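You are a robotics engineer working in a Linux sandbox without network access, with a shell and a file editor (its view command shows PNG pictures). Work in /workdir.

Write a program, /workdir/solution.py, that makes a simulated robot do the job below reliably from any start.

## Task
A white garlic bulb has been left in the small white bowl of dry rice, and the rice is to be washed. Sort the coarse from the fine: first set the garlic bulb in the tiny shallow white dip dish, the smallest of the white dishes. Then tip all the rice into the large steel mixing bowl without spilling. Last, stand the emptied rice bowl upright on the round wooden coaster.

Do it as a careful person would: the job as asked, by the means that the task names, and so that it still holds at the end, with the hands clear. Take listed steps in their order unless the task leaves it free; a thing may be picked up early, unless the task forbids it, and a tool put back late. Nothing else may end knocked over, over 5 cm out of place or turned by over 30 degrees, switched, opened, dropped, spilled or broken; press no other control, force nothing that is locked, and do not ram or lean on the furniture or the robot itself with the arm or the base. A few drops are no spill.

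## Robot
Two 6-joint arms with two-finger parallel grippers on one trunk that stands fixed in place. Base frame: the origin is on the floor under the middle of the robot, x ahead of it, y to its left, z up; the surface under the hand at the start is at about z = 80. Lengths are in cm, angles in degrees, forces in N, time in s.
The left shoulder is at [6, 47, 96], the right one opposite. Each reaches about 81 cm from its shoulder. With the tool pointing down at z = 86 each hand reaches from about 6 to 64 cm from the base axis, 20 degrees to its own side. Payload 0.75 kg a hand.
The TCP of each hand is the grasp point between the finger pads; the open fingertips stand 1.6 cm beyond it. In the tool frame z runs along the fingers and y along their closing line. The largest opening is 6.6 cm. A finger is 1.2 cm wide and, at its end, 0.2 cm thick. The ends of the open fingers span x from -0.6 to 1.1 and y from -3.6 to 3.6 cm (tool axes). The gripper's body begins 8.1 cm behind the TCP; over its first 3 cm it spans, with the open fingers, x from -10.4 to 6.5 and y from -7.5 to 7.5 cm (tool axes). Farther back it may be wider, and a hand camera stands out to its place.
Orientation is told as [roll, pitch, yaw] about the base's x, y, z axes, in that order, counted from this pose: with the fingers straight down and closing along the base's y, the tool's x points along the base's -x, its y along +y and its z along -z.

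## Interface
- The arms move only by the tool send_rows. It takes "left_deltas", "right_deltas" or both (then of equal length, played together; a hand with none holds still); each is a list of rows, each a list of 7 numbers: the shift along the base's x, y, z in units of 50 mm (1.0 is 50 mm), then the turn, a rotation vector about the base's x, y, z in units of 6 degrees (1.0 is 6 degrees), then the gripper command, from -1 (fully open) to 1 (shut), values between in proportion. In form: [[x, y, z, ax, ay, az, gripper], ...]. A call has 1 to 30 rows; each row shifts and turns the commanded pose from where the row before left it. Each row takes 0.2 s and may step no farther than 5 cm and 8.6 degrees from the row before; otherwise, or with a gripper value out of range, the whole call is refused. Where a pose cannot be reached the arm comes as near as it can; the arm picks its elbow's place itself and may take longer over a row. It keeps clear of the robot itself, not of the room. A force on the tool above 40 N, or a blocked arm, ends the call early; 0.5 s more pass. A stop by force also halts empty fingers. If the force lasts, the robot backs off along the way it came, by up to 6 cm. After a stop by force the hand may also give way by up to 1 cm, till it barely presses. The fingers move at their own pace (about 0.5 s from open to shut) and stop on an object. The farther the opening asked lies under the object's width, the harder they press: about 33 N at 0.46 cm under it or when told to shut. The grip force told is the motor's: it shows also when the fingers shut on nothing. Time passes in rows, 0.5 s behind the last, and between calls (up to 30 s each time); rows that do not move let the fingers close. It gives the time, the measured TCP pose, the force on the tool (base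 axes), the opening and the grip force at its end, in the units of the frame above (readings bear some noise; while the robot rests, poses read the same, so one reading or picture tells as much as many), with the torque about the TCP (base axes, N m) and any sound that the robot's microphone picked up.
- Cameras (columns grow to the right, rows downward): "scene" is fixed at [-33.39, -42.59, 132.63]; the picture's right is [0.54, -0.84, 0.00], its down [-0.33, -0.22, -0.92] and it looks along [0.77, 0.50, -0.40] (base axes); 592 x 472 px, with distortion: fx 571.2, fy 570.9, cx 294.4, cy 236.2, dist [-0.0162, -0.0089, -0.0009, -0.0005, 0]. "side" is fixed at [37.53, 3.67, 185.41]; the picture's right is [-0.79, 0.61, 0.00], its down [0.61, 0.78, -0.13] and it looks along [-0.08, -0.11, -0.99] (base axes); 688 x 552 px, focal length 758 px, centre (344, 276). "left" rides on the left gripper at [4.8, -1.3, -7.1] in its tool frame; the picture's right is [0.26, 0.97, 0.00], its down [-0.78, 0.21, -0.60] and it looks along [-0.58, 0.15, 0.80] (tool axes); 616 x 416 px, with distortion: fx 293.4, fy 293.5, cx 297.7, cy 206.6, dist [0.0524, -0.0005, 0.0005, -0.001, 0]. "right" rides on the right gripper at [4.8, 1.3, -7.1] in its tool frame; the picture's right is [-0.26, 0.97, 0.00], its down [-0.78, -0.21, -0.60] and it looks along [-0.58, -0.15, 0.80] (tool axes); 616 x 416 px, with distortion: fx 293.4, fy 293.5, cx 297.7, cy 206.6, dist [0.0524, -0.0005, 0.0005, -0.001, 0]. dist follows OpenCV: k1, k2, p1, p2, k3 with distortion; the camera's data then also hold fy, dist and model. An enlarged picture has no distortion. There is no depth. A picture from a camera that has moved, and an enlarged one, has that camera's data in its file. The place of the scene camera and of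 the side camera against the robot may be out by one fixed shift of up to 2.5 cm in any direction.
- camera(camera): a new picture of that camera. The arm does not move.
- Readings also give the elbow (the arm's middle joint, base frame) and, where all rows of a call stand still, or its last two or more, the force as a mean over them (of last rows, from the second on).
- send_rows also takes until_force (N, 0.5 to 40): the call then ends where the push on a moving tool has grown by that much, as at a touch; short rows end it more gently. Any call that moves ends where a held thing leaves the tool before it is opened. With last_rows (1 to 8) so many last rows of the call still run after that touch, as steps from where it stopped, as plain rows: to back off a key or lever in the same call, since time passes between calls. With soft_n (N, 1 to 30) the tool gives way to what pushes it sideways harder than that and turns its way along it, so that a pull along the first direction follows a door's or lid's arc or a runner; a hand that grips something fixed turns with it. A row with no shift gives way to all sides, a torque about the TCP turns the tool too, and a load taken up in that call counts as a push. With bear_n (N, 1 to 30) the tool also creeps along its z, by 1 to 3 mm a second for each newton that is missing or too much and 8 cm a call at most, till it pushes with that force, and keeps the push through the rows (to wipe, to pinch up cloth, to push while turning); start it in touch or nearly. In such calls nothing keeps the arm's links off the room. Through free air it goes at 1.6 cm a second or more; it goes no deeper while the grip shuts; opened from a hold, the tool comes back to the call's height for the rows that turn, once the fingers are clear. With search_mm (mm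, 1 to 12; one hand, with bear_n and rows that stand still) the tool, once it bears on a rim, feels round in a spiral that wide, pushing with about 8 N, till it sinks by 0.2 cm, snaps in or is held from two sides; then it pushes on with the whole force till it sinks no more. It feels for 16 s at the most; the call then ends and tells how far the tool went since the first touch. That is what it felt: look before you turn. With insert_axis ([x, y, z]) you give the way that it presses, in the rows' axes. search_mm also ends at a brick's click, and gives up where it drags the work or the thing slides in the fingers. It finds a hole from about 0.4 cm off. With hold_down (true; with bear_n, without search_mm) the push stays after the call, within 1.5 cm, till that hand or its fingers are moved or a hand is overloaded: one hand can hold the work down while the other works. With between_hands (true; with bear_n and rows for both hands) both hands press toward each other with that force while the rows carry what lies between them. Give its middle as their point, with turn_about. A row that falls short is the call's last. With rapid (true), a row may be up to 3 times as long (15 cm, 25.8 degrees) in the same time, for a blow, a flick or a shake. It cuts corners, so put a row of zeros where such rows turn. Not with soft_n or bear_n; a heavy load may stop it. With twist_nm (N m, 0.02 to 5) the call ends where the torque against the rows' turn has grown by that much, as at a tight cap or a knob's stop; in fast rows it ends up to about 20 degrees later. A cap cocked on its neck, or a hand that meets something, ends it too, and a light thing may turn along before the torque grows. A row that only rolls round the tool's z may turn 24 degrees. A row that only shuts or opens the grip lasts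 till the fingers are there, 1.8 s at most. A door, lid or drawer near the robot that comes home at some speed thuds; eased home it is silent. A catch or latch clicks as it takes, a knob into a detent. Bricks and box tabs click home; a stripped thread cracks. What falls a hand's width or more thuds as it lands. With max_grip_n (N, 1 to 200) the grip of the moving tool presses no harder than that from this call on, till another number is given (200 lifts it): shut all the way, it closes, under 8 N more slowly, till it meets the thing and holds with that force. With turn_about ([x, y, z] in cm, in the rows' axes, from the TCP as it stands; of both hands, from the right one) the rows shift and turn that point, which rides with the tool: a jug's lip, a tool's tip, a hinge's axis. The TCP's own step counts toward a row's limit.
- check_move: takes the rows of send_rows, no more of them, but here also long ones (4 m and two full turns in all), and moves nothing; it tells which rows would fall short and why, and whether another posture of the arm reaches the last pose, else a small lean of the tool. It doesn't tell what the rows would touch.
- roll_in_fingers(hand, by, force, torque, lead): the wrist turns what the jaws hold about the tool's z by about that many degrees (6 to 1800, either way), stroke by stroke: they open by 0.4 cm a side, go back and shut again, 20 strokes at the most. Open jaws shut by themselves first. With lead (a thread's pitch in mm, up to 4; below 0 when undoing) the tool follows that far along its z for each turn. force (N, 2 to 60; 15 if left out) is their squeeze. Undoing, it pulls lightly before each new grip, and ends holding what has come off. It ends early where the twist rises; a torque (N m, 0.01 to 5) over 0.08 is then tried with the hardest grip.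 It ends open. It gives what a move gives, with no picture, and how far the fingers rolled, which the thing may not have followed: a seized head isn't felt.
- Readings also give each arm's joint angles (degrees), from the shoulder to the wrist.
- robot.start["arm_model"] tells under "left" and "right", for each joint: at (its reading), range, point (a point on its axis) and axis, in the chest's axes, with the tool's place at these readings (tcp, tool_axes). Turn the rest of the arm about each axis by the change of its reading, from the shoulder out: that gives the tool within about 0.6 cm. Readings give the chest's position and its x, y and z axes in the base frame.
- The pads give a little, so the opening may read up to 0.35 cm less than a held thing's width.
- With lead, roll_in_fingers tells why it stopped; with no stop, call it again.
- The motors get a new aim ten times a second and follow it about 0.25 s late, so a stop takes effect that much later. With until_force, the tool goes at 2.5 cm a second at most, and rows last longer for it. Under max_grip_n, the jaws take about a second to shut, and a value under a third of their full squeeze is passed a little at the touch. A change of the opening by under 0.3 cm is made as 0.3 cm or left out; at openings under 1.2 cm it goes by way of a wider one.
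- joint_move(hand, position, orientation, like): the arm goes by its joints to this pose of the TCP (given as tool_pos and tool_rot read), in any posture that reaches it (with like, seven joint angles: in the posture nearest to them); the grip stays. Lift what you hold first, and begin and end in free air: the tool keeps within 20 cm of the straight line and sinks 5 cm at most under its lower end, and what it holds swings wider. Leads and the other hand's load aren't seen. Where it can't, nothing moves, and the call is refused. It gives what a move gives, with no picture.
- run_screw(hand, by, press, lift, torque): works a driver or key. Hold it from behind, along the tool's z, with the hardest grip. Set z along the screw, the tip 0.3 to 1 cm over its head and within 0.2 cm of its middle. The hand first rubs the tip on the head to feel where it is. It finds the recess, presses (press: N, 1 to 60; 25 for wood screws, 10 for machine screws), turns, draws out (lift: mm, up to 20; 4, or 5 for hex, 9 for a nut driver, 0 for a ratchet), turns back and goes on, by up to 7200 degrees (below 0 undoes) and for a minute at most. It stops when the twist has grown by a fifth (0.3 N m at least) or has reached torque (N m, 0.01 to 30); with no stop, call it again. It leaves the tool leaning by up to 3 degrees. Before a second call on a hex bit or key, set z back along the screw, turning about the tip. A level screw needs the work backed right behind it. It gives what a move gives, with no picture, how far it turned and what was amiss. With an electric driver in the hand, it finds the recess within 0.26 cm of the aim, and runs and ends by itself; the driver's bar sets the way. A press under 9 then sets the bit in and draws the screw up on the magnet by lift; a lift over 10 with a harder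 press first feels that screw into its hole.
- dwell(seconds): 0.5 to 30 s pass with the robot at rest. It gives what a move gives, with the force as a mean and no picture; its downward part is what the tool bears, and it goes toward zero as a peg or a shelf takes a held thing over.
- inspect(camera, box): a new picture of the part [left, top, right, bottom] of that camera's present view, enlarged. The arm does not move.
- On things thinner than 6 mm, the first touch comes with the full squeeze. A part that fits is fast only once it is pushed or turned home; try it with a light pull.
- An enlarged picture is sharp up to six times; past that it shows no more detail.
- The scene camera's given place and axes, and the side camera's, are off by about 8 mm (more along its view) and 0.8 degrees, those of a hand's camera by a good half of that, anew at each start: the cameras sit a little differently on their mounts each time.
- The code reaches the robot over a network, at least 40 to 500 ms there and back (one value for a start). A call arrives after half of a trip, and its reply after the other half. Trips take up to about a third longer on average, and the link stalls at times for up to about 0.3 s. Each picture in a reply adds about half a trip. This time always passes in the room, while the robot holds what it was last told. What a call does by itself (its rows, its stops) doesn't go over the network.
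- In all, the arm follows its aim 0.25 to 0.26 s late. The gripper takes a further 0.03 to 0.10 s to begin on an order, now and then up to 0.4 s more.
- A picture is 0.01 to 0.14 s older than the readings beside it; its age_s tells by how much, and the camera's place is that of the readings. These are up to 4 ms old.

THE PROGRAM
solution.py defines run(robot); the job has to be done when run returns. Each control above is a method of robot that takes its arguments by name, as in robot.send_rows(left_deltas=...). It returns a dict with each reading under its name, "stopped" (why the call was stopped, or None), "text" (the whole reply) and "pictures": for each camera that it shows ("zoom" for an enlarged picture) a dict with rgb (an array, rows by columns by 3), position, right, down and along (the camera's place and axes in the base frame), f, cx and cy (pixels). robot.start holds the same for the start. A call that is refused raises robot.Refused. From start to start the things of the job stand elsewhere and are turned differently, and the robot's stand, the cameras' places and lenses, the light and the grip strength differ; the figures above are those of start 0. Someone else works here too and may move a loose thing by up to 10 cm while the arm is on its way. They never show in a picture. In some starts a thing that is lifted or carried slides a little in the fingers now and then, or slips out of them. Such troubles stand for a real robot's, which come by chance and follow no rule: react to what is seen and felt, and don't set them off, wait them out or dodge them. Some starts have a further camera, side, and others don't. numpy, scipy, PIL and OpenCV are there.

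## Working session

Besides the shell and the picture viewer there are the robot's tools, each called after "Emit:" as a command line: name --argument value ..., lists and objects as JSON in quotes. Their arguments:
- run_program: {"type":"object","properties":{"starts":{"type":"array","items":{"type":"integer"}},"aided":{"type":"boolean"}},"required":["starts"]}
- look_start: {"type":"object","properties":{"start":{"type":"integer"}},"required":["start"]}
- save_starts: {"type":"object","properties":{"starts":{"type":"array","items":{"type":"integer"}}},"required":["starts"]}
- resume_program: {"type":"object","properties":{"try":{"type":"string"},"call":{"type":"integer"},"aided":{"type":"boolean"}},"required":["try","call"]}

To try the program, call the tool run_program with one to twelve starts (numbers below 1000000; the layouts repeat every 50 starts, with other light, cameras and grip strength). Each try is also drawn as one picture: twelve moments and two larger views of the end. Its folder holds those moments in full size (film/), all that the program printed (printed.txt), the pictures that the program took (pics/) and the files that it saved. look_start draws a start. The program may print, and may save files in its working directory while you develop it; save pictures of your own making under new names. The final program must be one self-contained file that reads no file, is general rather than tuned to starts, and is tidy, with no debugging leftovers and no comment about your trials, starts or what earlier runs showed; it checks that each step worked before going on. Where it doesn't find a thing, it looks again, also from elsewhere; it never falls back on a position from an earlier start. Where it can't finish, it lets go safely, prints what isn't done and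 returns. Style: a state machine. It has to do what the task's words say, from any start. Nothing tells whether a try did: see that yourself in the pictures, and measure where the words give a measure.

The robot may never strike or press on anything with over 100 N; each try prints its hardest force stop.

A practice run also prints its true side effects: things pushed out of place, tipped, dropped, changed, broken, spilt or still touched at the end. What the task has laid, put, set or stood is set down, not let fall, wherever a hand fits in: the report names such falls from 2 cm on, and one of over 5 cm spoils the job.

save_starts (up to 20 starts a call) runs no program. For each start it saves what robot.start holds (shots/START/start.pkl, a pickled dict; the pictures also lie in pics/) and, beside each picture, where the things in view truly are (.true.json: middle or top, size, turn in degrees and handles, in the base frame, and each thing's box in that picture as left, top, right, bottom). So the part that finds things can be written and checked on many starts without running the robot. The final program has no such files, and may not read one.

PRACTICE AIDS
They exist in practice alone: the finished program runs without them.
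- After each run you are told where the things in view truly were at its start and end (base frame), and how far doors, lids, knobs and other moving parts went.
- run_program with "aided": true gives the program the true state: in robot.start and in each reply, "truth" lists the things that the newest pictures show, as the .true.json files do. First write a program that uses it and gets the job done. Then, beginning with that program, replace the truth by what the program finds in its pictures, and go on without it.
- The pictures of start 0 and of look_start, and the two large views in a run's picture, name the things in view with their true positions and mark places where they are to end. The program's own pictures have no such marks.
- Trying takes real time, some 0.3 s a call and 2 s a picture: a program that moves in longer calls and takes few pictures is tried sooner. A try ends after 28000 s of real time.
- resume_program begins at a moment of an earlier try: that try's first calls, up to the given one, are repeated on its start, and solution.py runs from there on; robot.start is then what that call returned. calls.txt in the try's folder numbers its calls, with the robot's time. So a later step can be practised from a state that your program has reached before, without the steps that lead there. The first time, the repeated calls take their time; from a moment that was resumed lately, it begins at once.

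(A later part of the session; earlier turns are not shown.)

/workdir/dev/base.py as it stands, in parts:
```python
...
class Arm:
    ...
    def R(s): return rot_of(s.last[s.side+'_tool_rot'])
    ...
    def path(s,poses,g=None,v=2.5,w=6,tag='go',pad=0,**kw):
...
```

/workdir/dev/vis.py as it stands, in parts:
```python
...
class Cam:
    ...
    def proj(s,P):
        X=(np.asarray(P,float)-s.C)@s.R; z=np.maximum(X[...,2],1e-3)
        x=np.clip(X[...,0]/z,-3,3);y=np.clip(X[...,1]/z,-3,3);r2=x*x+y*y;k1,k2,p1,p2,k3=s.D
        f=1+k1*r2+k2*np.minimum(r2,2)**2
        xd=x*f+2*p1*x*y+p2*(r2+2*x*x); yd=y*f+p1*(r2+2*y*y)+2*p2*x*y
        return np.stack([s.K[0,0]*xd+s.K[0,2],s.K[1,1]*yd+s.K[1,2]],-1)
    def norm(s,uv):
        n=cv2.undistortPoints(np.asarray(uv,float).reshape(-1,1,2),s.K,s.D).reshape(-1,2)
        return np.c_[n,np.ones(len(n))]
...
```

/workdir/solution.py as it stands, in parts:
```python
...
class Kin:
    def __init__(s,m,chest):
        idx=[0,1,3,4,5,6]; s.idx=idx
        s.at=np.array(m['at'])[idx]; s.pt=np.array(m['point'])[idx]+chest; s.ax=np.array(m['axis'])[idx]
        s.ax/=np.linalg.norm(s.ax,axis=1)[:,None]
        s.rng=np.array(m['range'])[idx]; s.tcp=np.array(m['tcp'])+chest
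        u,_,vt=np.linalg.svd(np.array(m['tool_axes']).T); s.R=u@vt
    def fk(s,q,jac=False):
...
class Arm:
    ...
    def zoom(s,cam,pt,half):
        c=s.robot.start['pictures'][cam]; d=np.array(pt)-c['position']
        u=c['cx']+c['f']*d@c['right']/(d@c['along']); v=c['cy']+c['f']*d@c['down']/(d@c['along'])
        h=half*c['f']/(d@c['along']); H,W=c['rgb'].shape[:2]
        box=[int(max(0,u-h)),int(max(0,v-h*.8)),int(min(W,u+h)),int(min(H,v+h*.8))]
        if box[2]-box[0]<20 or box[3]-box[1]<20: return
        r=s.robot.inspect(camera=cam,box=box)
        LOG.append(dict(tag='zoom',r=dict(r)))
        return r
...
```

```bash
cd /workdir; cat > dev/prof.py <<'E'
import sys,json; sys.path.insert(0,'dev')
from base import *
from vis import *
np.set_printoptions(precision=2,suppress=True,linewidth=200)
def load(n):
    p=json.load(open(f'runs/004_start1/pics/{n}_zoom.json')); p['rgb']=cv2.imread(f'runs/004_start1/pics/{n}_zoom.png')[...,::-1].copy(); return Cam(p)
def circ(ctr,r,z,n=720):
    a=np.linspace(0,2*np.pi,n); return np.stack([ctr[0]+r*np.cos(a),ctr[1]+r*np.sin(a),np.full(n,z)],1)
def doit(c,ctr,r,z,rim,sil,extra):
    def f(x):
        uv=c.proj(circ(ctr,r,z,4000))+x; return [np.linalg.norm(uv-p,axis=1).min() for p in rim]
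    uv=c.proj(circ(ctr,r,z)); x0=np.array([rim[0][0]-uv[:,0].min(),min(p[1] for p in rim)-uv[:,1].min()])
    x=least_squares(f,x0,diff_step=1e-2).x; print(x,np.array(f(x)))
    d=c.norm(np.array(sil)-x)@c.R.T
    for zz in np.arange(z,79.9,-.4):
        P=c.C+d*((zz-c.C[2])/d[:,2])[:,None]; print(round(zz,1),np.linalg.norm(P[:,:2]-ctr,axis=1).min().round(2),end=' | ')
    print()
    for nm,p in extra.items():
        d=(c.norm(np.array([p])-x)@c.R.T)[0]; t=((np.array(ctr)-c.C[:2])@d[:2])/(d[:2]@d[:2]); P=c.C+t*d; print(nm,'r',np.linalg.norm(P[:2]-ctr).round(2),'z',P[2].round(2))
from scipy.interpolate import splprep,splev
def dense(p): 
    t,_=splprep(np.array(p).T/1.3,s=0,k=2); return np.array(splev(np.linspace(0,1,200),t)).T
doit(load('001'),(40,-22),5.78,85.68,np.array([(213,102),(240,58),(300,28),(440,7),(600,19),(760,62),(300,200),(450,243),(600,261),(760,251)])/1.3,
 dense([(213,105),(220,172),(240,242),(275,312),(320,365),(376,408),(450,441),(550,457),(640,451),(720,425),(768,394)]),
 {k:np.array(v)/1.3 for k,v in dict(top=(499,114),s1=(476,125),s2=(474,158),s3=(455,173),s4=(420,189),s5=(392,210),r1=(524,125),r2=(528,155),r3=(550,173),r4=(600,190),r5=(640,220),r6=(664,248)).items()})
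doit(load('003'),(32.1,-8.3),4.2,82.9,(np.array([(282,905),(330,840),(420,808),(530,795),(650,807),(760,848),(400,1001),(520,1021),(650,1014),(760,970)])-[0,718])/1.3,
 dense(np.array([(282,908),(294,965),(325,1020),(370,1065),(430,1110),(500,1134),(560,1139),(640,1124),(710,1082),(768,1035)])-[0,718]),{})
E
python3 dev/prof.py
```

```text
[104.79 -32.22] [2.26 0.94 1.8  1.56 0.73 3.66 3.28 2.98 2.93 1.68]
85.7 5.84 | 85.3 5.8 | 84.9 5.75 | 84.5 5.67 | 84.1 5.57 | 83.7 5.45 | 83.3 5.31 | 82.9 5.14 | 82.5 4.94 | 82.1 4.7 | 81.7 4.4 | 81.3 4.03 | 80.9 3.57 | 80.5 2.93 | 80.1 2.17 | 
top r 0.59 z 85.83
s1 r 0.99 z 85.56
s2 r 0.99 z 84.89
s3 r 1.32 z 84.55
s4 r 1.93 z 84.16
s5 r 2.42 z 83.68
r1 r 0.13 z 85.66
r2 r 0.02 z 85.07
r3 r 0.4 z 84.77
r4 r 1.31 z 84.55
r5 r 2.06 z 84.06
r6 r 2.52 z 83.57
[117.72 -37.88] [0.23 1.48 1.81 0.14 0.79 2.26 1.44 0.78 0.37 3.51]
82.9 4.21 | 82.5 4.16 | 82.1 4.06 | 81.7 3.88 | 81.3 3.63 | 80.9 3.28 | 80.5 2.9 | 80.1 2.49 | 
```

```bash
cd /workdir; mkdir -p src; cat > src/p0_head.py <<'E'
"""Garlic into the dip dish, rice into the steel bowl, rice bowl onto the coaster.

The arms' readings are a few degrees off, so every picture of a hand camera is
located on the speckled counter top, and the camera's mount is measured on the
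fingertips. All poses are in that counter frame: cm, degrees, the top at z = 80.
"""
from collections import namedtuple

import cv2
import numpy as np
from scipy.ndimage import gaussian_filter1d, map_coordinates
from scipy.optimize import least_squares
from scipy.spatial.transform import Rotation

TOP = 80.0
UP = np.array([0.0, 0.0, 1.0])
TOOL_DOWN = np.diag([-1.0, 1.0, -1.0])
FULL_OPENING = 6.6

Kind = namedtuple("Kind", "name radius height")
BOWL = Kind("rice bowl", 5.8, 5.7)
DISH = Kind("dip dish", 4.2, 2.9)
STEEL = Kind("steel bowl", 12.9, 12.5)
COASTER = Kind("coaster", 5.4, 1.4)
GARLIC = Kind("garlic", 2.7, 2.0)

E
cat > src/p1_geom.py <<'E'

# ------------------------------------------------------------------ geometry

def turn(rotvec):
    """Rotation matrix (or matrices) of a rotation vector in degrees."""
    return Rotation.from_rotvec(rotvec, degrees=True).as_matrix()


def rotvec_of(matrix):
    return Rotation.from_matrix(matrix).as_rotvec(degrees=True)


def about(axis, angle):
    return turn(np.multiply.outer(angle, np.eye(3)["xyz".index(axis)]))


def heading(angle):
    """Level unit vector(s) at this angle from the x axis."""
    a = np.radians(angle)
    return np.stack([np.cos(a), np.sin(a), np.zeros_like(a)], -1)


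def bearing(vector):
    return np.degrees(np.arctan2(vector[..., 1], vector[..., 0]))


def wrap(angle):
    return (angle + 180.0) % 360.0 - 180.0


def at_height(point, z):
    return np.array([point[0], point[1], z])


def apart(a, b):
    return float(np.hypot(a[0] - b[0], a[1] - b[1]))


def nearest_rotation(matrix):
    u, _, vt = np.linalg.svd(matrix)
    return u @ vt


class Pose(namedtuple("Pose", "p R")):
    """A place and its axes (the columns of R)."""

    def __matmul__(self, other):
        return Pose(self.p + self.R @ other.p, self.R @ other.R)

    def inverse(self):
        return Pose(-self.R.T @ self.p, self.R.T)

    def carry(self, points):
        return self.p + np.asarray(points) @ self.R.T

    def shifted(self, shift):
        return Pose(self.p + shift, self.R)

    def toward(self, other, share):
        return Pose(self.p + share * (other.p - self.p),
                    turn(share * rotvec_of(other.R @ self.R.T)) @ self.R)

    def distance(self, other):
        """How far away the other pose is, in cm and in degrees."""
        return np.linalg.norm(other.p - self.p), np.linalg.norm(rotvec_of(other.R @ self.R.T))


class Arm:
    """Waist, shoulder, elbow and a three-joint wrist; all angles are 0 with the arm straight up."""

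    def __init__(self, model, chest):
        shoulder, elbow, wrist = (np.array(model["point"][i]) for i in (1, 3, 5))
        tcp = np.array(model["tcp"])
        self.shoulder = shoulder + chest
        self.upper = np.linalg.norm(elbow - shoulder)
        self.fore = np.linalg.norm(wrist - elbow)
        self.hand = np.linalg.norm(tcp - wrist)
        self.start = Pose(tcp + chest, nearest_rotation(np.array(model["tool_axes"]).T))
        used = [0, 1, 3, 4, 5, 6]
        self.limits = np.array(model["range"])[used]
        zero = self.angles(self.start) - np.array(model["at"])[used]
        self.limits[[1, 2, 4]] += zero[[1, 2, 4], None]

    def wrist(self, pose):
        return pose.p - self.hand * pose.R[..., 2]

    def angles(self, pose):
        """Joint angles of one pose, or of a stack of poses."""
        reach = self.wrist(pose) - self.shoulder
        out, up = np.hypot(reach[..., 0], reach[..., 1]), reach[..., 2]
        cosine = (out ** 2 + up ** 2 - self.upper ** 2 - self.fore ** 2) / (2 * self.upper * self.fore)
        bend = np.arccos(np.clip(cosine, -1, 1))
        lean = np.arctan2(out, up) - np.arctan2(self.fore * np.sin(bend), self.upper + self.fore * np.cos(bend))
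        waist, lean, bend = bearing(reach), np.degrees(lean), np.degrees(bend)
        w = np.swapaxes(about("z", waist) @ about("y", lean + bend), -1, -2) @ pose.R
        wrist = np.degrees([np.arctan2(w[..., 1, 2], w[..., 0, 2]),
                            np.arccos(np.clip(w[..., 2, 2], -1, 1)),
                            np.arctan2(w[..., 2, 1], -w[..., 2, 0])])
        return np.stack([waist, lean, bend, *wrist], -1)

    def pose(self, q):
        upper = about("z", q[0]) @ about("y", q[1])
        fore = upper @ about("y", q[2])
        tool = fore @ about("z", q[3]) @ about("y", q[4]) @ about("z", q[5])
        return Pose(self.shoulder + self.upper * upper[:, 2] + self.fore * fore[:, 2] + self.hand * tool[:, 2], tool)

    def slack(self, pose):
        """What is left of the arm's reach at a pose, in cm; five degrees of a joint's range count as 1 cm."""
        q = self.angles(pose)
        joints = np.minimum(q - self.limits[:, 0], self.limits[:, 1] - q).min(-1) / 5
        stretch = self.upper + self.fore - np.linalg.norm(self.wrist(pose) - self.shoulder, axis=-1)
        return np.minimum(joints, stretch)

E
cat > src/p2_view.py <<'E'

# ------------------------------------------------------------------ pictures

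def sample(image, uv):
    return map_coordinates(image, [uv[..., 1], uv[..., 0]], order=1, mode="nearest")


def blur(image, sigma):
    return cv2.GaussianBlur(image, (0, 0), sigma)


def told_pose(picture):
    axes = np.array([picture["right"], picture["down"], picture["along"]]).T
    return Pose(np.array(picture["position"], float), nearest_rotation(axes))


class Lens:
    def __init__(self, picture):
        f = picture["f"]
        self.matrix = np.array([[f, 0, picture["cx"]], [0, picture.get("fy", f), picture["cy"]], [0, 0, 1.0]])
        self.dist = np.array(picture.get("dist", np.zeros(5)), float)

    def pixels(self, points):
        """Pixels of points that are given in the camera's axes."""
        depth = np.maximum(points[..., 2], 1e-3)
        x, y = np.clip(points[..., 0] / depth, -3, 3), np.clip(points[..., 1] / depth, -3, 3)
        k1, k2, p1, p2, _ = self.dist
        r2 = x * x + y * y
        radial = 1 + k1 * r2 + k2 * np.minimum(r2, 2) ** 2
        x, y = (x * radial + 2 * p1 * x * y + p2 * (r2 + 2 * x * x),
                y * radial + 2 * p2 * x * y + p1 * (r2 + 2 * y * y))
        return np.stack([x, y], -1) * np.diag(self.matrix)[:2] + self.matrix[:2, 2]


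class Grid:
    """A level raster over a part of the counter."""

    def __init__(self, low, high, step):
        self.low, self.step = np.floor(np.array(low[:2]) / step) * step, step
        columns, rows = np.ceil((np.array(high[:2]) - self.low) / step).astype(int)
        self.shape = (rows, columns)

    @classmethod
    def around(cls, centre, half, step):
        return cls(np.array(centre[:2]) - half, np.array(centre[:2]) + half, step)

    def points(self, z):
        rows, columns = np.indices(self.shape)
        return np.stack([self.low[0] + columns * self.step, self.low[1] + rows * self.step,
                         np.full(self.shape, z)], -1)

    def place(self, cell):
        return self.low + np.asarray(cell, float) * self.step

    def best(self, score):
        row, column = np.unravel_index(np.argmax(score), self.shape)
        return self.place((column, row)), float(score[row, column])


class View:
    """A hand camera's picture, with the camera's pose and the pixels that nothing on the hand hides."""

    def __init__(self, picture, pose):
        self.rgb = picture["rgb"].astype(np.float32)
        self.grey = cv2.cvtColor(self.rgb, cv2.COLOR_RGB2GRAY)
        self.lens = Lens(picture)
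        self.pose = pose
        self.clear = np.ones(self.grey.shape, np.uint8)

    def pixels(self, points):
        return self.lens.pixels((np.asarray(points) - self.pose.p) @ self.pose.R)

    def hide(self, points):
        """Leave out the convex body with these corners."""
        ahead = (points - self.pose.p) @ self.pose.R[:, 2] > 0.5
        if ahead.sum() >= 3:
            cv2.fillConvexPoly(self.clear, cv2.convexHull(self.pixels(points[ahead]).astype(np.int32)), 0)

    def shows(self, points):
        uv = self.pixels(points)
        return map_coordinates(self.clear, [uv[..., 1], uv[..., 0]], order=0) > 0

    def plan(self, image, grid, z):
        """The image as seen straight down onto the level z, and where it is valid."""
        points = grid.points(z)
        uv = self.pixels(points).astype(np.float32)
        ray = points - self.pose.p
        steep = -ray[..., 2] > 0.3 * np.linalg.norm(ray, axis=-1)
        valid = cv2.remap(self.clear, uv, None, cv2.INTER_NEAREST) & steep
        return cv2.remap(image, uv, None, cv2.INTER_LINEAR, borderMode=cv2.BORDER_REPLICATE), valid


def finger_outline():
    """Points on the three edges that outline each open finger, the edges' directions, and the finger's side."""
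    near, far = np.array([0.93, 3.29, 1.6]), np.array([-0.07, 3.27, 1.6])
    edges = [(near + 2.5 * np.array([0.21, 0.40, -1]), near, 32), (near, far, 8),
             (far, far + 3 * np.array([-0.326, 0.079, -1]), 32)]
    rows = [(np.array([1, side, 1]) * (a + t * (b - a)), np.array([1, side, 1]) * (b - a), side)
            for side in (1, -1) for a, b, count in edges for t in np.linspace(0.11, 0.89, count)]
    return [np.array(column) for column in zip(*rows)]


def finger_corners(opening, side):
    """Corners of a convex body round one finger, in the tool frame."""
    sections = [(1.8, -0.3, 1.15, 0.4), (-1.5, -1.3, 1.85, 1.6), (-3.5, -2.0, 2.4, 3.6), (-6.3, -2.0, 2.0, 3.6)]
    return np.array([(x, side * (opening / 2 + y), z) for z, x0, x1, thick in sections
                     for x in (x0, x1) for y in (-0.2, thick)])


def measure_mount(views, nominal):
    """The camera's pose in the tool frame, from the outline of the dark, open fingers; None if it isn't seen."""
    lens = views[0].lens
    image = np.max([view.grey for view in views], axis=0)
    points, along, side = finger_outline()

    def mount(x):
        return Pose(nominal.p + x[:3], turn(x[3:]) @ nominal.R)

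    def outline(x):
        camera = mount(x)
        uv = lens.pixels((points - camera.p) @ camera.R)
        tangent = lens.pixels((points + 0.02 * along - camera.p) @ camera.R) - uv
        tangent /= np.linalg.norm(tangent, axis=1, keepdims=True)
        return uv, np.stack([-tangent[:, 1], tangent[:, 0]], 1) * side[:, None]

    across = np.arange(-1.3, 1.31, 0.08)
    shifts = np.stack(np.meshgrid(across, across, np.arange(-1.5, 1.51, 0.15)), -1).reshape(-1, 3) @ nominal.R.T
    uv = lens.pixels((points - nominal.p - shifts[:, None]) @ nominal.R)
    outward = outline(np.zeros(6))[1]
    light = np.log(blur(image, 1.0) + 10)
    contrast = np.clip(sample(light, uv + 2.5 * outward) - sample(light, uv - 2.5 * outward), -0.5, 0.7).mean(1)
    if contrast.max() < 0.35:
        return None
    x = np.r_[shifts[contrast.argmax()], 0, 0, 0]
    for span in (5, 3, 2):
        uv, outward = outline(x)
        offsets = np.arange(-span - 2, span + 2.01, 0.25)
        profile = sample(image, uv[:, None] + outward[:, None] * offsets[:, None])
        profile = profile.reshape(-1, 4, len(offsets)).mean(1)
        slope = gaussian_filter1d(profile, 3, axis=1, order=1) / np.sqrt(profile + 10)
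        edge = uv + outward * np.repeat(offsets[slope[:, 8:-8].argmax(1) + 8], 4)[:, None]

        def misfit(x):
            off = ((outline(x)[0] - edge) * outward).sum(1).reshape(-1, 4).mean(1)
            return np.r_[off / 0.4, x[:3] / 2, x[3:] / 0.8]

        x = least_squares(misfit, x, loss="cauchy").x
    return mount(x)


class Counter:
    """A map of the counter top's speckles, on which pictures are located."""

    Spots = namedtuple("Spots", "places rays looks")
    MIN_MATCHES = 15

    def __init__(self):
        self.sift = cv2.SIFT_create(1500, contrastThreshold=0.02)
        self.sheets = []

    @staticmethod
    def onto_top(pose, rays):
        way = rays @ pose.R.T
        return pose.p[:2] + way[:, :2] * ((TOP - pose.p[2]) / way[:, 2:])

    def spots(self, view):
        grid = Grid.around(view.pose.p + 12 * view.pose.R[:, 2], 30, 0.1)
        plan, valid = view.plan(view.grey, grid, TOP)
        keys, looks = self.sift.detectAndCompute(plan.astype(np.uint8), cv2.erode(valid, np.ones((9, 9))))
        places = grid.place(np.array([key.pt for key in keys]).reshape(-1, 2))
        rays = (np.c_[places, np.full(len(places), TOP)] - view.pose.p) @ view.pose.R
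        return self.Spots(places, rays, looks)

    def match(self, a, b, within):
        """Indices of the spots that two sheets share and that lie in one plane."""
        if min(len(a.places), len(b.places)) < self.MIN_MATCHES:
            return None
        pairs = np.array([(m.queryIdx, m.trainIdx) for m, second in cv2.BFMatcher().knnMatch(a.looks, b.looks, k=2)
                          if m.distance < 0.78 * second.distance], int).reshape(-1, 2)
        pairs = pairs[np.linalg.norm(a.places[pairs[:, 0]] - b.places[pairs[:, 1]], axis=1) < within]
        if len(pairs) < self.MIN_MATCHES:
            return None
        _, flat = cv2.findHomography(a.places[pairs[:, 0]], b.places[pairs[:, 1]], cv2.RANSAC, 0.12)
        if flat is None or flat.sum() < self.MIN_MATCHES:
            return None
        pairs = pairs[flat.ravel() > 0]
        return pairs[:: 1 + len(pairs) // 80].T

    def build(self, groups):
        """Locate the first views on each other; each group is of one hand and has much the same error."""
        views = [view for group in groups for view in group]
        owner = [i for i, group in enumerate(groups) for _ in group]
        sheets = [self.spots(view) for view in views]
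        links = [(i, j, sheets[i].rays[pairs[0]], sheets[j].rays[pairs[1]])
                 for i in range(len(views)) for j in range(i)
                 if (pairs := self.match(sheets[i], sheets[j], 9.0)) is not None]

        def poses(x):
            own = x.reshape(-1, 6)[:len(views)]
            return [Pose(view.pose.p + d, R @ view.pose.R) for view, d, R in zip(views, own[:, :3], turn(own[:, 3:]))]

        def misfit(x, spread):
            now = poses(x)
            own, common = np.split(x.reshape(-1, 6), [len(views)])
            gaps = [(self.onto_top(now[i], a) - self.onto_top(now[j], b)) * 30 / (now[i].p[2] - TOP)
                    for i, j, a, b in links]
            gaps = np.concatenate(gaps + [np.zeros((0, 2))]).ravel() / spread
            return np.r_[gaps / (1 + gaps ** 2) ** 0.25, ((own - common[owner]) / np.repeat([0.15, 0.6], 3)).ravel(),
                         (common / np.repeat([0.8, 4.0], 3)).ravel()]

        x = np.zeros(6 * (len(views) + len(groups)))
        for spread in (0.4, 0.06):
            x = least_squares(misfit, x, args=(spread,), max_nfev=15).x
        for view, pose, sheet in zip(views, poses(x), sheets):
            view.pose = pose
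            self.sheets.append(sheet._replace(places=self.onto_top(pose, sheet.rays)))
        return len(links)

    def locate(self, view, remember):
        """Put the view's pose right; False if too little of the known counter shows."""
        sheet = self.spots(view)
        found = [(sheet.rays[pairs[0]], known.places[pairs[1]]) for known in self.sheets
                 if (pairs := self.match(sheet, known, 5.0)) is not None]
        if not found:
            return False
        rays, places = (np.concatenate(column) for column in zip(*found))

        def pose(x):
            return Pose(view.pose.p + x[:3], turn(x[3:]) @ view.pose.R)

        def misfit(x, spread):
            gaps = (self.onto_top(pose(x), rays) - places).ravel() / spread
            return np.r_[gaps, x[:3] / 0.7, x[3:] / 1.5]

        x = np.zeros(6)
        for spread in (0.5, 0.08):
            x = least_squares(misfit, x, args=(spread,), loss="soft_l1").x
        agreeing = np.linalg.norm(self.onto_top(pose(x), rays) - places, axis=1) < 0.15
        if agreeing.sum() < max(25, 0.5 * len(rays)) or np.linalg.norm(x[:3]) > 3 or np.linalg.norm(x[3:]) > 8:
            return False
        view.pose = pose(x)
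        if remember and len(self.sheets) < 16:
            self.sheets.append(sheet._replace(places=self.onto_top(view.pose, sheet.rays)))
        return True

E
cat > src/p4_hand.py <<'E'

# ------------------------------------------------------------------ a hand

class Trouble(Exception):
    """A step could not be done as planned."""


class Hand:
    """Moves one arm in the counter frame, making up for the error of its readings and for its joints' friction."""

    FRICTION = np.array([0.15, 1.1, 0.55, 0.2, 0.4, 0.15])

    def __init__(self, robot, side, counter):
        self.robot, self.side, self.counter = robot, side, counter
        self.sign = 1 if side == "left" else -1
        self.reply = robot.start
        self.arm = Arm(robot.start["arm_model"][side], np.array(robot.start["chest position"]))
        self.told_mount = self.mount = self.arm.start.inverse() @ told_pose(robot.start["pictures"][side])
        self.shift, self.tilt = np.zeros(3), np.eye(3)
        self.command = self.reading
        self.sag, self.sense = np.zeros(6), np.zeros(6)
        self.grip = -1.0
        self.load = None

    @property
    def reading(self):
        rotation = Rotation.from_euler("xyz", self.reply[self.side + "_tool_rot"], degrees=True)
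        return Pose(np.array(self.reply[self.side + "_tool_pos"], float), rotation.as_matrix() @ TOOL_DOWN)

    @property
    def pose(self):
        reading = self.reading
        return Pose(reading.p + self.shift, self.tilt @ reading.R)

    @property
    def opening(self):
        return self.reply[self.side + "_width"]

    def as_read(self, pose):
        return Pose(pose.p - self.shift, self.tilt.T @ pose.R)

    def slack(self, pose):
        return self.arm.slack(self.as_read(pose))

    def view_of(self, picture):
        """The picture with the camera's presumed pose, and what the tool read when it was taken."""
        reading = told_pose(picture) @ self.told_mount.inverse()
        tool = Pose(reading.p + self.shift, self.tilt @ reading.R)
        view = View(picture, tool @ self.mount)
        for side in (1, -1):
            view.hide(tool.carry(finger_corners(self.opening, side)))
        return view, reading

    def adopt(self, view, reading):
        tool = view.pose @ self.mount.inverse()
        self.shift, self.tilt = tool.p - reading.p, tool.R @ reading.R.T

    def picture(self):
        return self.robot.camera(camera=self.side)["pictures"][self.side]

    def look(self, remember=False):
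        """Take a picture and learn from it where the hand truly is."""
        view, reading = self.view_of(self.picture())
        if self.load is not None:
            view.hide(self.pose.carry(self.load))
        view.located = self.counter.locate(view, remember)
        if view.located:
            self.adopt(view, reading)
        return view

    def send(self, commands, **options):
        """Play commanded poses, one a row."""
        rows = []
        for command in commands:
            shift, spin = command.p - self.command.p, rotvec_of(command.R @ self.command.R.T)
            parts = int(max(np.linalg.norm(shift) / 4.8, np.linalg.norm(spin) / 8.4)) + 1
            rows += [[float(v) for v in (*shift / parts / 5, *spin / parts / 6, self.grip)]] * parts
            self.command = command
        for first in range(0, len(rows), 30):
            self.reply = self.robot.send_rows(**{self.side + "_deltas": rows[first:first + 30]}, **options)
            if self.reply["stopped"]:
                self.command, self.sag, self.sense = self.reading, np.zeros(6), np.zeros(6)
                raise Trouble(f"the {self.side} arm was stopped: {self.reply['stopped']}")

    def move(self, *goals, pace=3.0, spin=6.0, free=True):
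        """Go through the goals at so many cm and degrees a row. In free air, learn from what is left over."""
        steps, last = [], self.pose
        for goal in goals:
            far, turned = last.distance(goal)
            count = max(1, int(np.ceil(max(far / pace, turned / spin))))
            steps += [last.toward(goal, (i + 1) / count) for i in range(count)]
            last = goal
        before, commands = self.arm.angles(self.reading), []
        for step in steps:
            q = self.arm.angles(self.as_read(step))
            change = wrap(q - before)
            moving = np.abs(change) > 0.08
            self.sense = np.where(moving, np.sign(change), self.sense)
            before = np.where(moving, q, before)
            commands.append(self.arm.pose(q + self.sag + self.FRICTION * self.sense))
        self.send(commands)
        if free:
            left_over = wrap(q - self.arm.angles(self.reading))
            self.sag = np.clip(self.sag + np.clip(left_over, -1.5, 1.5), -4, 4)

    def settle(self, goal, within=0.12, tries=3, **how):
        """Move, and correct until the tool is there."""
        self.move(goal, **how)
        for _ in range(tries):
            far, turned = self.pose.distance(goal)
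            if far < within and turned < 1.0:
                break
            self.move(goal, **how)

    def set_opening(self, opening, rows=2, **options):
        self.grip = 1 - 2 * opening / FULL_OPENING
        self.send([self.command] * rows, **options)

E
cat > dev/logwrap.py <<'E'

# ---- development logging
import pickle as _pk, traceback as _tb, time as _tm
_LOG=[]; _TXT=[]
def note(*a):
    _TXT.append(' '.join(np.array2string(x,precision=2,suppress_small=True) if isinstance(x,np.ndarray) else (f'{x:.2f}' if isinstance(x,float) else str(x)) for x in a))
class _Proxy:
    def __init__(s,r): s._r=r; s.start=r.start; s.Refused=r.Refused; s.n=0; _LOG.append(('start',{},dict(r.start)))
    def __getattr__(s,name):
        def call(**kw):
            r=getattr(s._r,name)(**kw); s.n+=1; _LOG.append((name,kw,dict(r)))
            side='left' if 'left_deltas' in kw else 'right'
            if name=='send_rows':
                note(f'  #{s.n}',r['time_s'],side[0],len(kw[side+'_deltas']),r[side+'_tool_pos'],r[side+'_tool_rot'],'F',r[side+'_ft_force'],'w',r[side+'_width'],r[side+'_finger_force'],r['stopped'] or '',*[f'{k}={v}' for k,v in r.items() if k not in _LOG[0][2] and 'mean force' not in k and 'allow a turn' not in k and k!='truth'])
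            else: note(f'  #{s.n}',name,kw.get('camera',''))
            return r
        return call
_look=Hand.look
def _look2(self,*a,**k):
    v=_look(self,*a,**k); _LOG.append(('view',dict(side=self.side,pose=tuple(v.pose),located=v.located,clear=np.packbits(v.clear),tool=tuple(self.pose),mount=tuple(self.mount)),None))
    note('     located',v.located,'tool',self.pose.p,'shift',self.shift,'tilt',rotvec_of(self.tilt)); return v
Hand.look=_look2
_run=run
def run(robot):
    t=_tm.process_time()
    try: _run(_Proxy(robot))
    except Exception: note(_tb.format_exc()); print(_tb.format_exc()[-600:])
    note('cpu',_tm.process_time()-t)
    _pk.dump(_LOG,open('log.pkl','wb')); open('notes.txt','w').write('\n'.join(_TXT)+'\n')
E
cat > dev/xs.py <<'E'

def survey(robot):
    counter=Counter(); H={s:Hand(robot,s,counter) for s in ('right','left')}
    pics={s:[robot.start['pictures'][s]] for s in H}
    home=lambda h:Pose(np.array([30,47.*h.sign,116]),TOOL_DOWN)
    if abs(H['left'].pose.p[1])<30: H['left'].move(Pose(np.array([30,36.,116]),TOOL_DOWN))
    for s,h in H.items():
        for x,y,z in ((29,9,109),(34,21,107),(29,33,112)):
            h.move(Pose(np.array([x,y*h.sign,z],float),TOOL_DOWN)); pics[s].append(h.picture())
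    groups=[];reads={}
    for s,h in H.items():
        m=measure_mount([h.view_of(p)[0] for p in pics[s]],h.told_mount); note(s,'mount',m.p-h.mount.p,rotvec_of(m.R@h.mount.R.T)); h.mount=m
        vr=[h.view_of(p) for p in pics[s]]; groups.append([v for v,r in vr]); reads[s]=vr
    note('links',counter.build(groups))
    for s,h in H.items():
        for v,r in reads[s]:
            h.adopt(v,r); note(s,h.shift,rotvec_of(h.tilt))
            _LOG.append(('survey',dict(side=s,pose=tuple(v.pose),clear=np.packbits(v.clear),rgb=v.rgb.astype(np.uint8),mount=tuple(h.mount)),None))
    return counter,H,[v for g in groups for v in g]
E
cat > dev/x3.py <<'E'
def run(robot):
    counter,H,views=survey(robot)
    T={t['name']:np.array(t['centre']) for t in robot.start['truth']}
    h=H['right']; B=T['small rice bowl']; H['left'].move(Pose(np.array([30,47.,116]),TOOL_DOWN))
    R=about('z',bearing(B-h.arm.shoulder))@TOOL_DOWN
    for z in (99,93,89):
        g=Pose(at_height(B,z),R); h.move(g); note('err',h.pose.p-g.p,rotvec_of(h.pose.R@g.R.T),'sag',h.sag); h.look(True)
    for d in ((.5,0,0),(0,.5,0),(-.5,0,0),(0,0,.5),(0,0,0),(0,0,5),(0,0,0)):
        g=Pose(at_height(B,89)+d,R)
        for k in range(2): h.move(g); note('err',h.pose.p-g.p,rotvec_of(h.pose.R@g.R.T),'sag',h.sag)
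E
cat src/p0_head.py src/p1_geom.py src/p2_view.py src/p4_hand.py dev/xs.py dev/x3.py dev/logwrap.py > solution.py; python3 -c "
import solution as s,pickle,numpy as np
st=pickle.load(open('shots/0/start.pkl','rb'))
for k in ('left','right'):
    a=s.Arm(st['arm_model'][k],np.array(st['chest position'])); q=a.angles(a.start); print(q,a.limits.T,a.pose(q).p-a.start.p,a.slack(a.start),a.upper,a.fore,a.hand)
"
```

```text
[-1.13396149e-01 -7.22801508e+00  7.63502337e+01  8.49598195e-02
  1.11256124e+02 -1.68799063e-01] [[-175.          -92.77801508   -9.2297663  -175.         -105.04387607
  -175.        ]
 [ 175.           81.22198492  166.7702337   175.          125.95612393
   175.        ]] [3.55271368e-15 0.00000000e+00 1.42108547e-14] 2.9400000000000004 30.582042116248548 29.99932499240608 19.97050074484864
[ 36.27347661   1.64164976  67.50038814  -0.15616153 111.29872821
  36.22877255] [[-175.          -92.77835024   -9.22961186 -175.         -105.03127179
  -175.        ]
 [ 175.           81.22164976  166.77038814  175.          125.96872821
   175.        ]] [-3.55271368e-15  3.55271368e-15  1.42108547e-14] 2.934 30.58266502448732 29.99531296719539 19.970673498908344
```

Emit:
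run_program --starts '[1,45]' --aided true

```text
start 1: the program ran to its end; ended at 33 s after 33 calls; force stops 0; side effects: none; picture: runs/006_start1/film.png
truly, at the start (base frame, cm): garlic bulb middle [40.0, -22.0, 83.3], turned -90.0 degrees; dip dish middle [32.1, -8.3, 81.5], turned 70.0 degrees; small rice bowl middle [40.0, -22.0, 82.8], turned -90.0 degrees; steel mixing bowl middle [38.0, 16.0, 86.2], turned -90.0 degrees; round wooden coaster middle [47.0, -10.0, 80.7], turned -90.0 degrees; scrap of leek skin middle [24.0, 62.3, 80.1], turned -85.0 degrees; leek middle [51.1, 58.6, 82.9], turned -90.0 degrees; bamboo chopping board middle [40.4, 64.5, 80.9], turned -90.0 degrees
truly, at the end (base frame, cm): garlic bulb middle [40.0, -22.0, 83.3], turned -90.0 degrees; dip dish middle [32.1, -8.3, 81.5], turned 70.0 degrees; small rice bowl middle [40.0, -22.0, 82.8], turned -90.0 degrees; steel mixing bowl middle [38.0, 16.0, 86.2], turned -90.0 degrees; round wooden coaster middle [47.0, -10.0, 80.7], turned -90.0 degrees; induction plate heat dial middle [56.4, -36.0, 83.7], turned to 210.0 degrees (shut 210.0, open 0.0); tomato middle [55.2, -1.2, 82.6]; ginger root middle [53.5, -53.0, 81.1], turned -10.0 degrees; induction plate middle [74.0, -28.0, 83.2], turned -90.0 degrees; tomato middle [55.6, 8.7, 82.6]; wok middle [76.7, -32.8, 93.1], turned -82.0 degrees; measuring jug middle [70.5, 0.5, 87.2], turned 110.0 degrees; scrap of leek skin middle [24.0, 62.3, 80.1], turned -85.0 degrees; leek middle [51.1, 58.6, 82.9], turned -90.0 degrees; bamboo chopping board middle [40.4, 64.5, 80.9], turned -90.0 degrees; kitchen scale tare button middle [57.8, 16.4, 81.9], slid to -0.0 (shut 0.0, open 0.2)
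truly, parts that move: induction plate heat dial turns from 210 (shut) to 0 (open) degrees: 210 at the start, 210 to 210 on the way, 210 at the end; kitchen scale tare button slides from 0 (shut) to 2 (open) mm: -0 at the start, -0 to -0 on the way, -0 at the end; top drawer slides from 0 (shut) to 475 (open) mm: 0 at the start, 0 to 0 on the way, 0 at the end; dial turns from 0 (shut) to 355 (open) degrees: 0 at the start, 0 to 0 on the way, 0 at the end

start 45: the program ran to its end; ended at 35 s after 34 calls; force stops 0; side effects: none; picture: runs/006_start45/film.png
truly, at the start (base frame, cm): garlic bulb middle [45.0, -7.0, 83.3], turned -90.0 degrees; dip dish middle [35.0, 11.4, 81.5], turned -84.0 degrees; small rice bowl middle [45.0, -7.0, 82.8], turned -90.0 degrees; steel mixing bowl middle [39.8, 32.3, 86.2], turned 91.0 degrees; round wooden coaster middle [52.0, 5.0, 80.7], turned -90.0 degrees; dial middle [60.0, -46.0, 84.8], turned to 0.0 degrees (shut 0.0, open 355.0)
truly, at the end (base frame, cm): garlic bulb middle [45.0, -7.0, 83.3], turned -90.0 degrees; dip dish middle [35.0, 11.4, 81.5], turned -84.0 degrees; small rice bowl middle [45.0, -7.0, 82.8], turned -90.0 degrees; steel mixing bowl middle [39.8, 32.3, 86.2], turned 91.0 degrees; round wooden coaster middle [52.0, 5.0, 80.7], turned -90.0 degrees; induction plate heat dial middle [61.4, -21.0, 83.7], turned to 210.0 degrees (shut 210.0, open 0.0); tomato middle [60.2, 13.8, 82.6]; induction plate middle [79.0, -13.0, 83.2], turned -90.0 degrees; tomato middle [60.6, 23.7, 82.6]; wok middle [81.7, -17.8, 93.1], turned -82.0 degrees; measuring jug middle [75.5, 15.5, 87.2], turned 110.0 degrees
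truly, parts that move: dial turns from 0 (shut) to 355 (open) degrees: 0 at the start, 0 to 0 on the way, 0 at the end; induction plate heat dial turns from 210 (shut) to 0 (open) degrees: 210 at the start, 210 to 210 on the way, 210 at the end; kitchen scale tare button slides from 0 (shut) to 2 (open) mm: -0 at the start, -0 to -0 on the way, -0 at the end; top drawer slides from 0 (shut) to 475 (open) mm: 0 at the start, 0 to 0 on the way, 0 at the end
```

```bash
cd /workdir; grep -v '^  #' runs/006_start1/notes.txt; grep -v '^  #' runs/006_start45/notes.txt | head -20
```

```text
right mount [ 0.35 -0.52 -0.39] [ 0.17 -0.33 -0.05]
left mount [ 0.32  0.28 -0.14] [ 0.3  -0.03 -0.52]
links 15
right [0.06 0.39 0.25] [1.58 1.92 1.95]
right [0.05 0.2  0.28] [1.31 2.26 1.41]
right [0.07 0.53 0.29] [1.91 1.91 1.09]
right [0.14 0.66 0.3 ] [2.3  1.44 1.47]
left [-0.04  0.29 -0.15] [ 2.15 -2.47 -0.74]
left [ 0.04 -0.38 -0.01] [-1.09 -3.06 -1.18]
left [ 0.12 -0.34  0.02] [-0.05 -3.32 -1.53]
left [ 0.21 -0.14 -0.06] [ 0.58 -3.33 -1.17]
err [-0.29 -0.14 -0.5 ] [ 0.1   0.73 -0.12] sag [ 0.5   0.15 -0.94 -0.6   0.04  0.44]
     located True tool [ 39.56 -22.39  98.51] shift [-0.01  0.41  0.31] tilt [2.32 1.83 0.38]
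err [-0.28  0.05 -0.15] [-0.07  0.18  0.47] sag [ 0.24  0.29 -1.45 -0.65  0.22  0.66]
     located True tool [ 39.77 -21.97  92.82] shift [0.04 0.39 0.28] tilt [2.09 1.7  0.  ]
err [ 0.08 -0.04 -0.19] [-0.1  -0.04  0.09] sag [ 0.29  0.05 -1.48 -0.53  0.46  0.73]
     located True tool [ 40.06 -22.06  88.81] shift [0.02 0.37 0.28] tilt [ 1.99  1.61 -0.26]
err [0.11 0.11 0.08] [-0.    0.27 -0.07] sag [ 0.34 -0.26 -0.8  -0.72 -0.12  0.8 ]
err [ 0.05 -0.09 -0.27] [ 0.08 -0.18  0.11] sag [ 0.46 -0.36 -1.22 -0.65  0.6   0.98]
err [0.09 0.12 0.28] [-0.13 -0.07 -0.08] sag [ 0.34 -0.37 -0.6  -0.51 -0.04  0.75]
err [-0.12  0.05  0.11] [ 0.34  0.14 -0.09] sag [ 0.36 -0.11 -0.76 -0.91 -0.05  0.86]
err [ 0.06 -0.13 -0.11] [-0.2  -0.14  0.12] sag [ 0.44 -0.16 -0.91 -0.63  0.15  0.92]
err [0.04 0.1  0.11] [ 0.31  0.01 -0.19] sag [ 0.49 -0.1  -0.75 -0.92  0.11  0.92]
err [-0.04  0.06  0.04] [-0.07 -0.15 -0.19] sag [ 0.33 -0.03 -0.77 -0.75  0.13  0.5 ]
err [-0.04  0.04  0.02] [0.05 0.03 0.42] sag [ 0.28  0.01 -0.78 -0.82  0.1   0.91]
err [-0.04 -0.16 -0.17] [-0.36  0.25 -0.06] sag [ 0.36 -0.17 -0.87 -0.66 -0.05  0.84]
err [0.21 0.12 0.17] [ 0.38 -0.42 -0.51] sag [ 0.43 -0.09 -0.62 -0.71  0.19  0.44]
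err [-0.15 -0.08 -0.01] [-0.12  0.43 -0.06] sag [ 0.47 -0.05 -0.68 -0.89 -0.19  0.47]
err [0.13 0.07 0.11] [ 0.26 -0.43  0.3 ] sag [ 0.48  0.07 -0.63 -0.83  0.14  0.77]
err [-0.28 -0.27 -0.25] [-0.39  0.11 -0.17] sag [ 0.44  0.31 -1.54 -0.55  0.48  0.4 ]
err [-0.01  0.1   0.05] [-0.12  0.42  0.14] sag [ 0.4   0.04 -0.99 -0.75 -0.21  0.6 ]
cpu 3.91
right mount [ 0.09 -0.14  0.34] [-0.4  -0.11  1.2 ]
left mount [-0.88 -0.02  0.71] [ 0.65 -0.19 -0.04]
links 20
right [0.35 0.25 0.24] [ 0.54 -0.44  1.32]
right [0.26 0.18 0.26] [0.43 0.06 1.21]
right [0.26 0.41 0.24] [ 0.58 -0.12  1.22]
right [0.37 0.42 0.17] [ 0.6  -0.22  1.29]
left [-0.03 -0.44  0.16] [-1.58 -1.77 -1.4 ]
left [-0.15 -0.42  0.09] [-1.81 -1.37 -1.41]
left [-0.01 -0.49  0.13] [-1.43 -2.09 -1.51]
left [ 0.1  -0.26  0.17] [-0.89 -2.5  -1.47]
err [ 0.14 -0.48 -1.3 ] [-0.46  0.85 -0.54] sag [-0.05  1.23 -1.47  0.26  1.26 -0.38]
     located True tool [44.96 -7.7  97.77] shift [0.19 0.2  0.24] tilt [0.67 0.01 1.16]
err [-0.09 -0.2  -1.34] [-1.19  1.26  0.14] sag [ 0.07 -0.17 -1.44  0.16  0.9  -0.14]
     located True tool [45.   -7.09 91.8 ] shift [0.28 0.31 0.38] tilt [0.71 0.06 1.13]
err [-0.05 -0.08 -0.81] [-0.64  0.4   0.2 ] sag [ 0.04 -0.96 -1.53  0.3   1.04  0.01]
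     located True tool [44.95 -7.1  87.95] shift [0.28 0.29 0.14] tilt [0.55 0.1  1.1 ]
err [-0.2   0.07  0.19] [0.19 0.45 0.17] sag [ 0.01 -0.81 -1.45 -0.16  0.64  0.19]
err [ 0.12  0.04 -0.08] [ 0.2  -0.54 -0.14] sag [-0.02 -0.64 -1.93  0.09  1.47 -0.01]
err [ 0.01 -0.05  0.23] [-0.23  0.17 -0.13] sag [ 0.02 -0.79 -1.21  0.12  0.62 -0.1 ]
```

```bash
cd /workdir; python3 - <<'E'
s=open('src/p0_head.py').read()
s=s[:s.index('Kind = ')]+'''# Round things: radius and height of the rim, and the outline as (radius, height) from the rim down.
Kind = namedtuple("Kind", "name radius height outline")
BOWL = Kind("rice bowl", 5.8, 5.7, ((5.8, 5.65), (5.73, 4.9), (5.56, 4.1), (5.3, 3.3), (4.93, 2.5), (4.4, 1.7),
                                    (3.55, 0.9), (2.6, 0.0)))
DISH = Kind("dip dish", 4.2, 3.0, ((4.2, 2.85), (4.06, 2.1), (3.63, 1.3), (2.9, 0.5), (2.4, 0.0)))
STEEL = Kind("steel bowl", 12.9, 12.5, ((12.9, 12.4),))
COASTER = Kind("coaster", 5.4, 1.4, ((5.4, 1.2), (5.4, 0.2)))

'''
open('src/p0_head.py','w').write(s)
E
cat > src/p3_find.py <<'E'

# ------------------------------------------------------------------ finding things

def ramp(value, low, high):
    return np.clip((value - low) / (high - low), 0, 1)


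def surface(view, kind):
    """For each pixel, how much it looks like what the thing is made of (0 to 1)."""
    red, green, blue = cv2.split(blur(view.rgb, 1.0) + 4)
    warmth = (red - blue) / (red + blue)
    if kind is COASTER:
        return ramp(warmth, 0.15, 0.3) * ramp(green / red, 0.4, 0.5) * ramp(green / red, 0.95, 0.85)
    light = np.log(blur(view.grey, 0.8) + 10)
    speckle = blur(np.abs(light - blur(light, 2.5)), 2.5)
    pale = ramp(np.abs(warmth), 0.25, 0.15)
    if kind is STEEL:
        return pale * ramp(speckle, 0.05, 0.025) * ramp(green, 25, 45)
    granite = np.median(view.grey[view.clear > 0])
    return pale * ramp(blur(view.grey, 1.0) / min(granite, 100), 1.15, 1.5)


def ring_mean(image, radius, twofold=False):
    """For each cell, the mean of the image on the ring round it; twofold weighs it by twice the direction."""
    size = int(radius) + 2
    y, x = np.mgrid[-size:size + 1, -size:size + 1]
    ring = np.clip(1.5 - np.abs(np.hypot(x, y) - radius), 0, 1)
    ring /= ring.sum()
    if not twofold:
        return cv2.filter2D(image.astype(np.float32), -1, ring, borderType=cv2.BORDER_CONSTANT)
    twice = 2 * np.arctan2(y, x)
    return sum(cv2.filter2D(part.astype(np.float32), -1, ring * weight, borderType=cv2.BORDER_CONSTANT)
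               for part, weight in ((image.real, np.cos(twice)), (image.imag, np.sin(twice))))


def rim_scores(views, kind, grid):
    """For each cell, how well the views show the thing's rim round it (about 1 at best)."""
    total, seen = np.zeros(grid.shape), np.zeros(grid.shape)
    z, radius, gap = TOP + kind.height, kind.radius / grid.step, (1.6 if kind is STEEL else 0.6) / grid.step
    for view in views:
        stuff = surface(view, kind)
        shade, valid = view.plan(stuff if kind is COASTER else np.log(view.grey + 10), grid, z)
        stuff = view.plan(stuff, grid, z)[0]
        dy, dx = np.gradient(blur(shade, 0.8))
        edge = (dx + 1j * dy) ** 2 / (dx * dx + dy * dy + 0.02 ** 2)
        outside = np.maximum(ring_mean(valid, radius + 2 * gap), 0.2)
        inside = np.maximum(ring_mean(valid, radius - gap), 0.2)
        share = ring_mean(valid, radius)
        contrast = (ring_mean(stuff * valid, radius - gap) / inside
                    - 0.6 * ring_mean(stuff * valid, radius + 2 * gap) / outside)
        total += share * (0.6 * ring_mean(edge * valid, radius - 0.5, True) + 0.5 * share * contrast)
        seen += share * share
    return total / (seen + 0.08)


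def fit_outline(view, kind, centre):
    """The middle of the thing's foot, from its outline; None if too little of the outline is there."""
    image = surface(view, kind) if kind is COASTER else np.log(view.grey + 10)
    outward = heading(np.arange(0.0, 360.0, 3.0))
    radii, heights = np.array(kind.outline).T
    foot, eye = at_height(centre, TOP), view.pose.p
    for span in (0.6, 0.3):
        scale = (eye[2] - foot[2] - kind.height) / (eye[2] - foot[2] - heights)
        level = (scale * radii + (1 - scale) * (outward @ (eye - foot))[:, None]).argmax(1)
        expected = foot + outward * radii[level, None] + UP * heights[level, None]
        offsets = np.arange(-span - 0.1, span + 0.101, 0.02)
        lines = expected[:, None] + outward[:, None] * offsets[:, None]
        drop = -gaussian_filter1d(sample(image, view.pixels(lines)), 2.5, axis=1, order=1)[:, 5:-5]
        visible = view.shows(lines).all(1)
        sharp = visible & (drop.max(1) > 0.02)
        if sharp.sum() < 25:
            return None
        rays = (expected + outward * offsets[5:-5][drop.argmax(1), None] - eye)[sharp]
        on = level[sharp]

        def misfit(x):
            points = eye[:2] + rays[:, :2] * ((x[2] + heights[on] - eye[2]) / rays[:, 2])[:, None]
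            return np.r_[np.linalg.norm(points - x[:2], axis=1) - radii[on], (x[2] - TOP) * 0.2] / 0.04

        fit = least_squares(misfit, foot, loss="cauchy")
        foot = fit.x
    agreeing = (np.abs(fit.fun[:-1]) < 2.5).sum()
    return foot if agreeing >= max(25, 0.45 * visible.sum()) and abs(foot[2] - TOP) < 1.0 else None

E
cat > dev/x4.py <<'E'
def zoom(robot,cam,pt,half):
    c=robot.start['pictures'][cam]; d=np.array(pt)-c['position']
    u=c['cx']+c['f']*d@c['right']/(d@c['along']); v=c['cy']+c['f']*d@c['down']/(d@c['along'])
    h=half*c['f']/(d@c['along']); H,W=c['rgb'].shape[:2]
    box=[int(max(0,u-h)),int(max(0,v-h*.8)),int(min(W,u+h)),int(min(H,v+h*.8))]
    if box[2]-box[0]<20 or box[3]-box[1]<20: return
    r=robot.inspect(camera=cam,box=box); tr(r); return r
def tr(r):
    for t in r.get('truth',[]):
        if t['name'] in ('garlic bulb','small rice bowl','dip dish') or 'rice' in t['name']: note('       truth',t['name'],t['centre'],t.get('tilt'),t.get('foot_top_z'))
def grip_pose(side,beta,az,depth=0.5,alpha=9):
    """tool pose in the frame of the bowl's foot"""
    er=heading(0.);et=heading(90.)
    wall=np.cos(np.radians(alpha))*UP+np.sin(np.radians(alpha))*er
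    n=np.cross(et,wall)
    back=np.cos(np.radians(beta))*wall+side*np.sin(np.radians(beta))*et
    z=-back; y=-side*n*-1; x=np.cross(y,z)
    if x@et*side<0: y=-y;x=-x
    R=np.stack([x,y,z],1)
    tip=5.66*er+5.7*UP-wall*depth
    p=tip-R@np.array([0.4,0,0.4])
    Z=about('z',az); return Pose(Z@p,Z@R)
def run(robot):
    counter,H,views=survey(robot)
    T={t['name']:np.array(t['centre']) for t in robot.start['truth']}
    h=H['right']; B=T['small rice bowl']; D=T['dip dish']; H['left'].move(Pose(np.array([30,47.,116]),TOOL_DOWN))
    R=about('z',bearing(B-h.arm.shoulder))@TOOL_DOWN
    h.move(Pose(at_height(D,97),R)); v=h.look(True); D=fit_outline(v,DISH,D); note('dish',D)
    for z in (97,92,88.5):
        h.move(Pose(at_height(B,z)-R[:,0]*.38,R)); v=h.look(True); B=fit_outline(v,BOWL,B); note('bowl',B)
    for z in (2.2+4,2.2+2.6,2.2+1.3):
        g=Pose(B+UP*z-R[:,0]*.38,R); h.move(g,pace=.6); note('err',h.pose.p-g.p)
    h.look(); zoom(robot,'scene',B+UP*5,9)
    h.set_opening(0,rows=5,max_grip_n=15); h.look()
    h.move(g.shifted(UP*3),pace=.5); h.look(); zoom(robot,'scene',B+UP*5,9)
    h.move(g.shifted(UP*9),pace=1); h.look(); zoom(robot,'scene',B+UP*5,9)
    g=Pose(D+UP*12-R[:,0]*.38,R); h.move(g,pace=2); h.look()
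    for z in (7,5,4,3.5,3,2.6):
        g=Pose(D+UP*z-R[:,0]*.38,R); h.move(g,pace=.6,free=z>4); note('err',h.pose.p-g.p)
    h.look(); zoom(robot,'scene',D+UP*3,9)
    h.set_opening(6.3,rows=3); h.move(g.shifted(UP*3),pace=.6); h.set_opening(6.6); h.move(g.shifted(UP*12)); h.look(); zoom(robot,'scene',D+UP*3,9)
    h.move(Pose(at_height(B,95),R)); v=h.look(); B=fit_outline(v,BOWL,B); note('bowl',B)
    zoom(robot,'side',B+UP*5,14)
E
cat > dev/build.sh <<'E'
#!/bin/bash
cd /workdir; cat src/p0_head.py src/p1_geom.py src/p2_view.py src/p3_find.py src/p4_hand.py "$@" dev/logwrap.py > solution.py; python3 -m py_compile solution.py
E
chmod +x dev/build.sh; dev/build.sh dev/xs.py dev/x4.py
```

```text
(no output)
```

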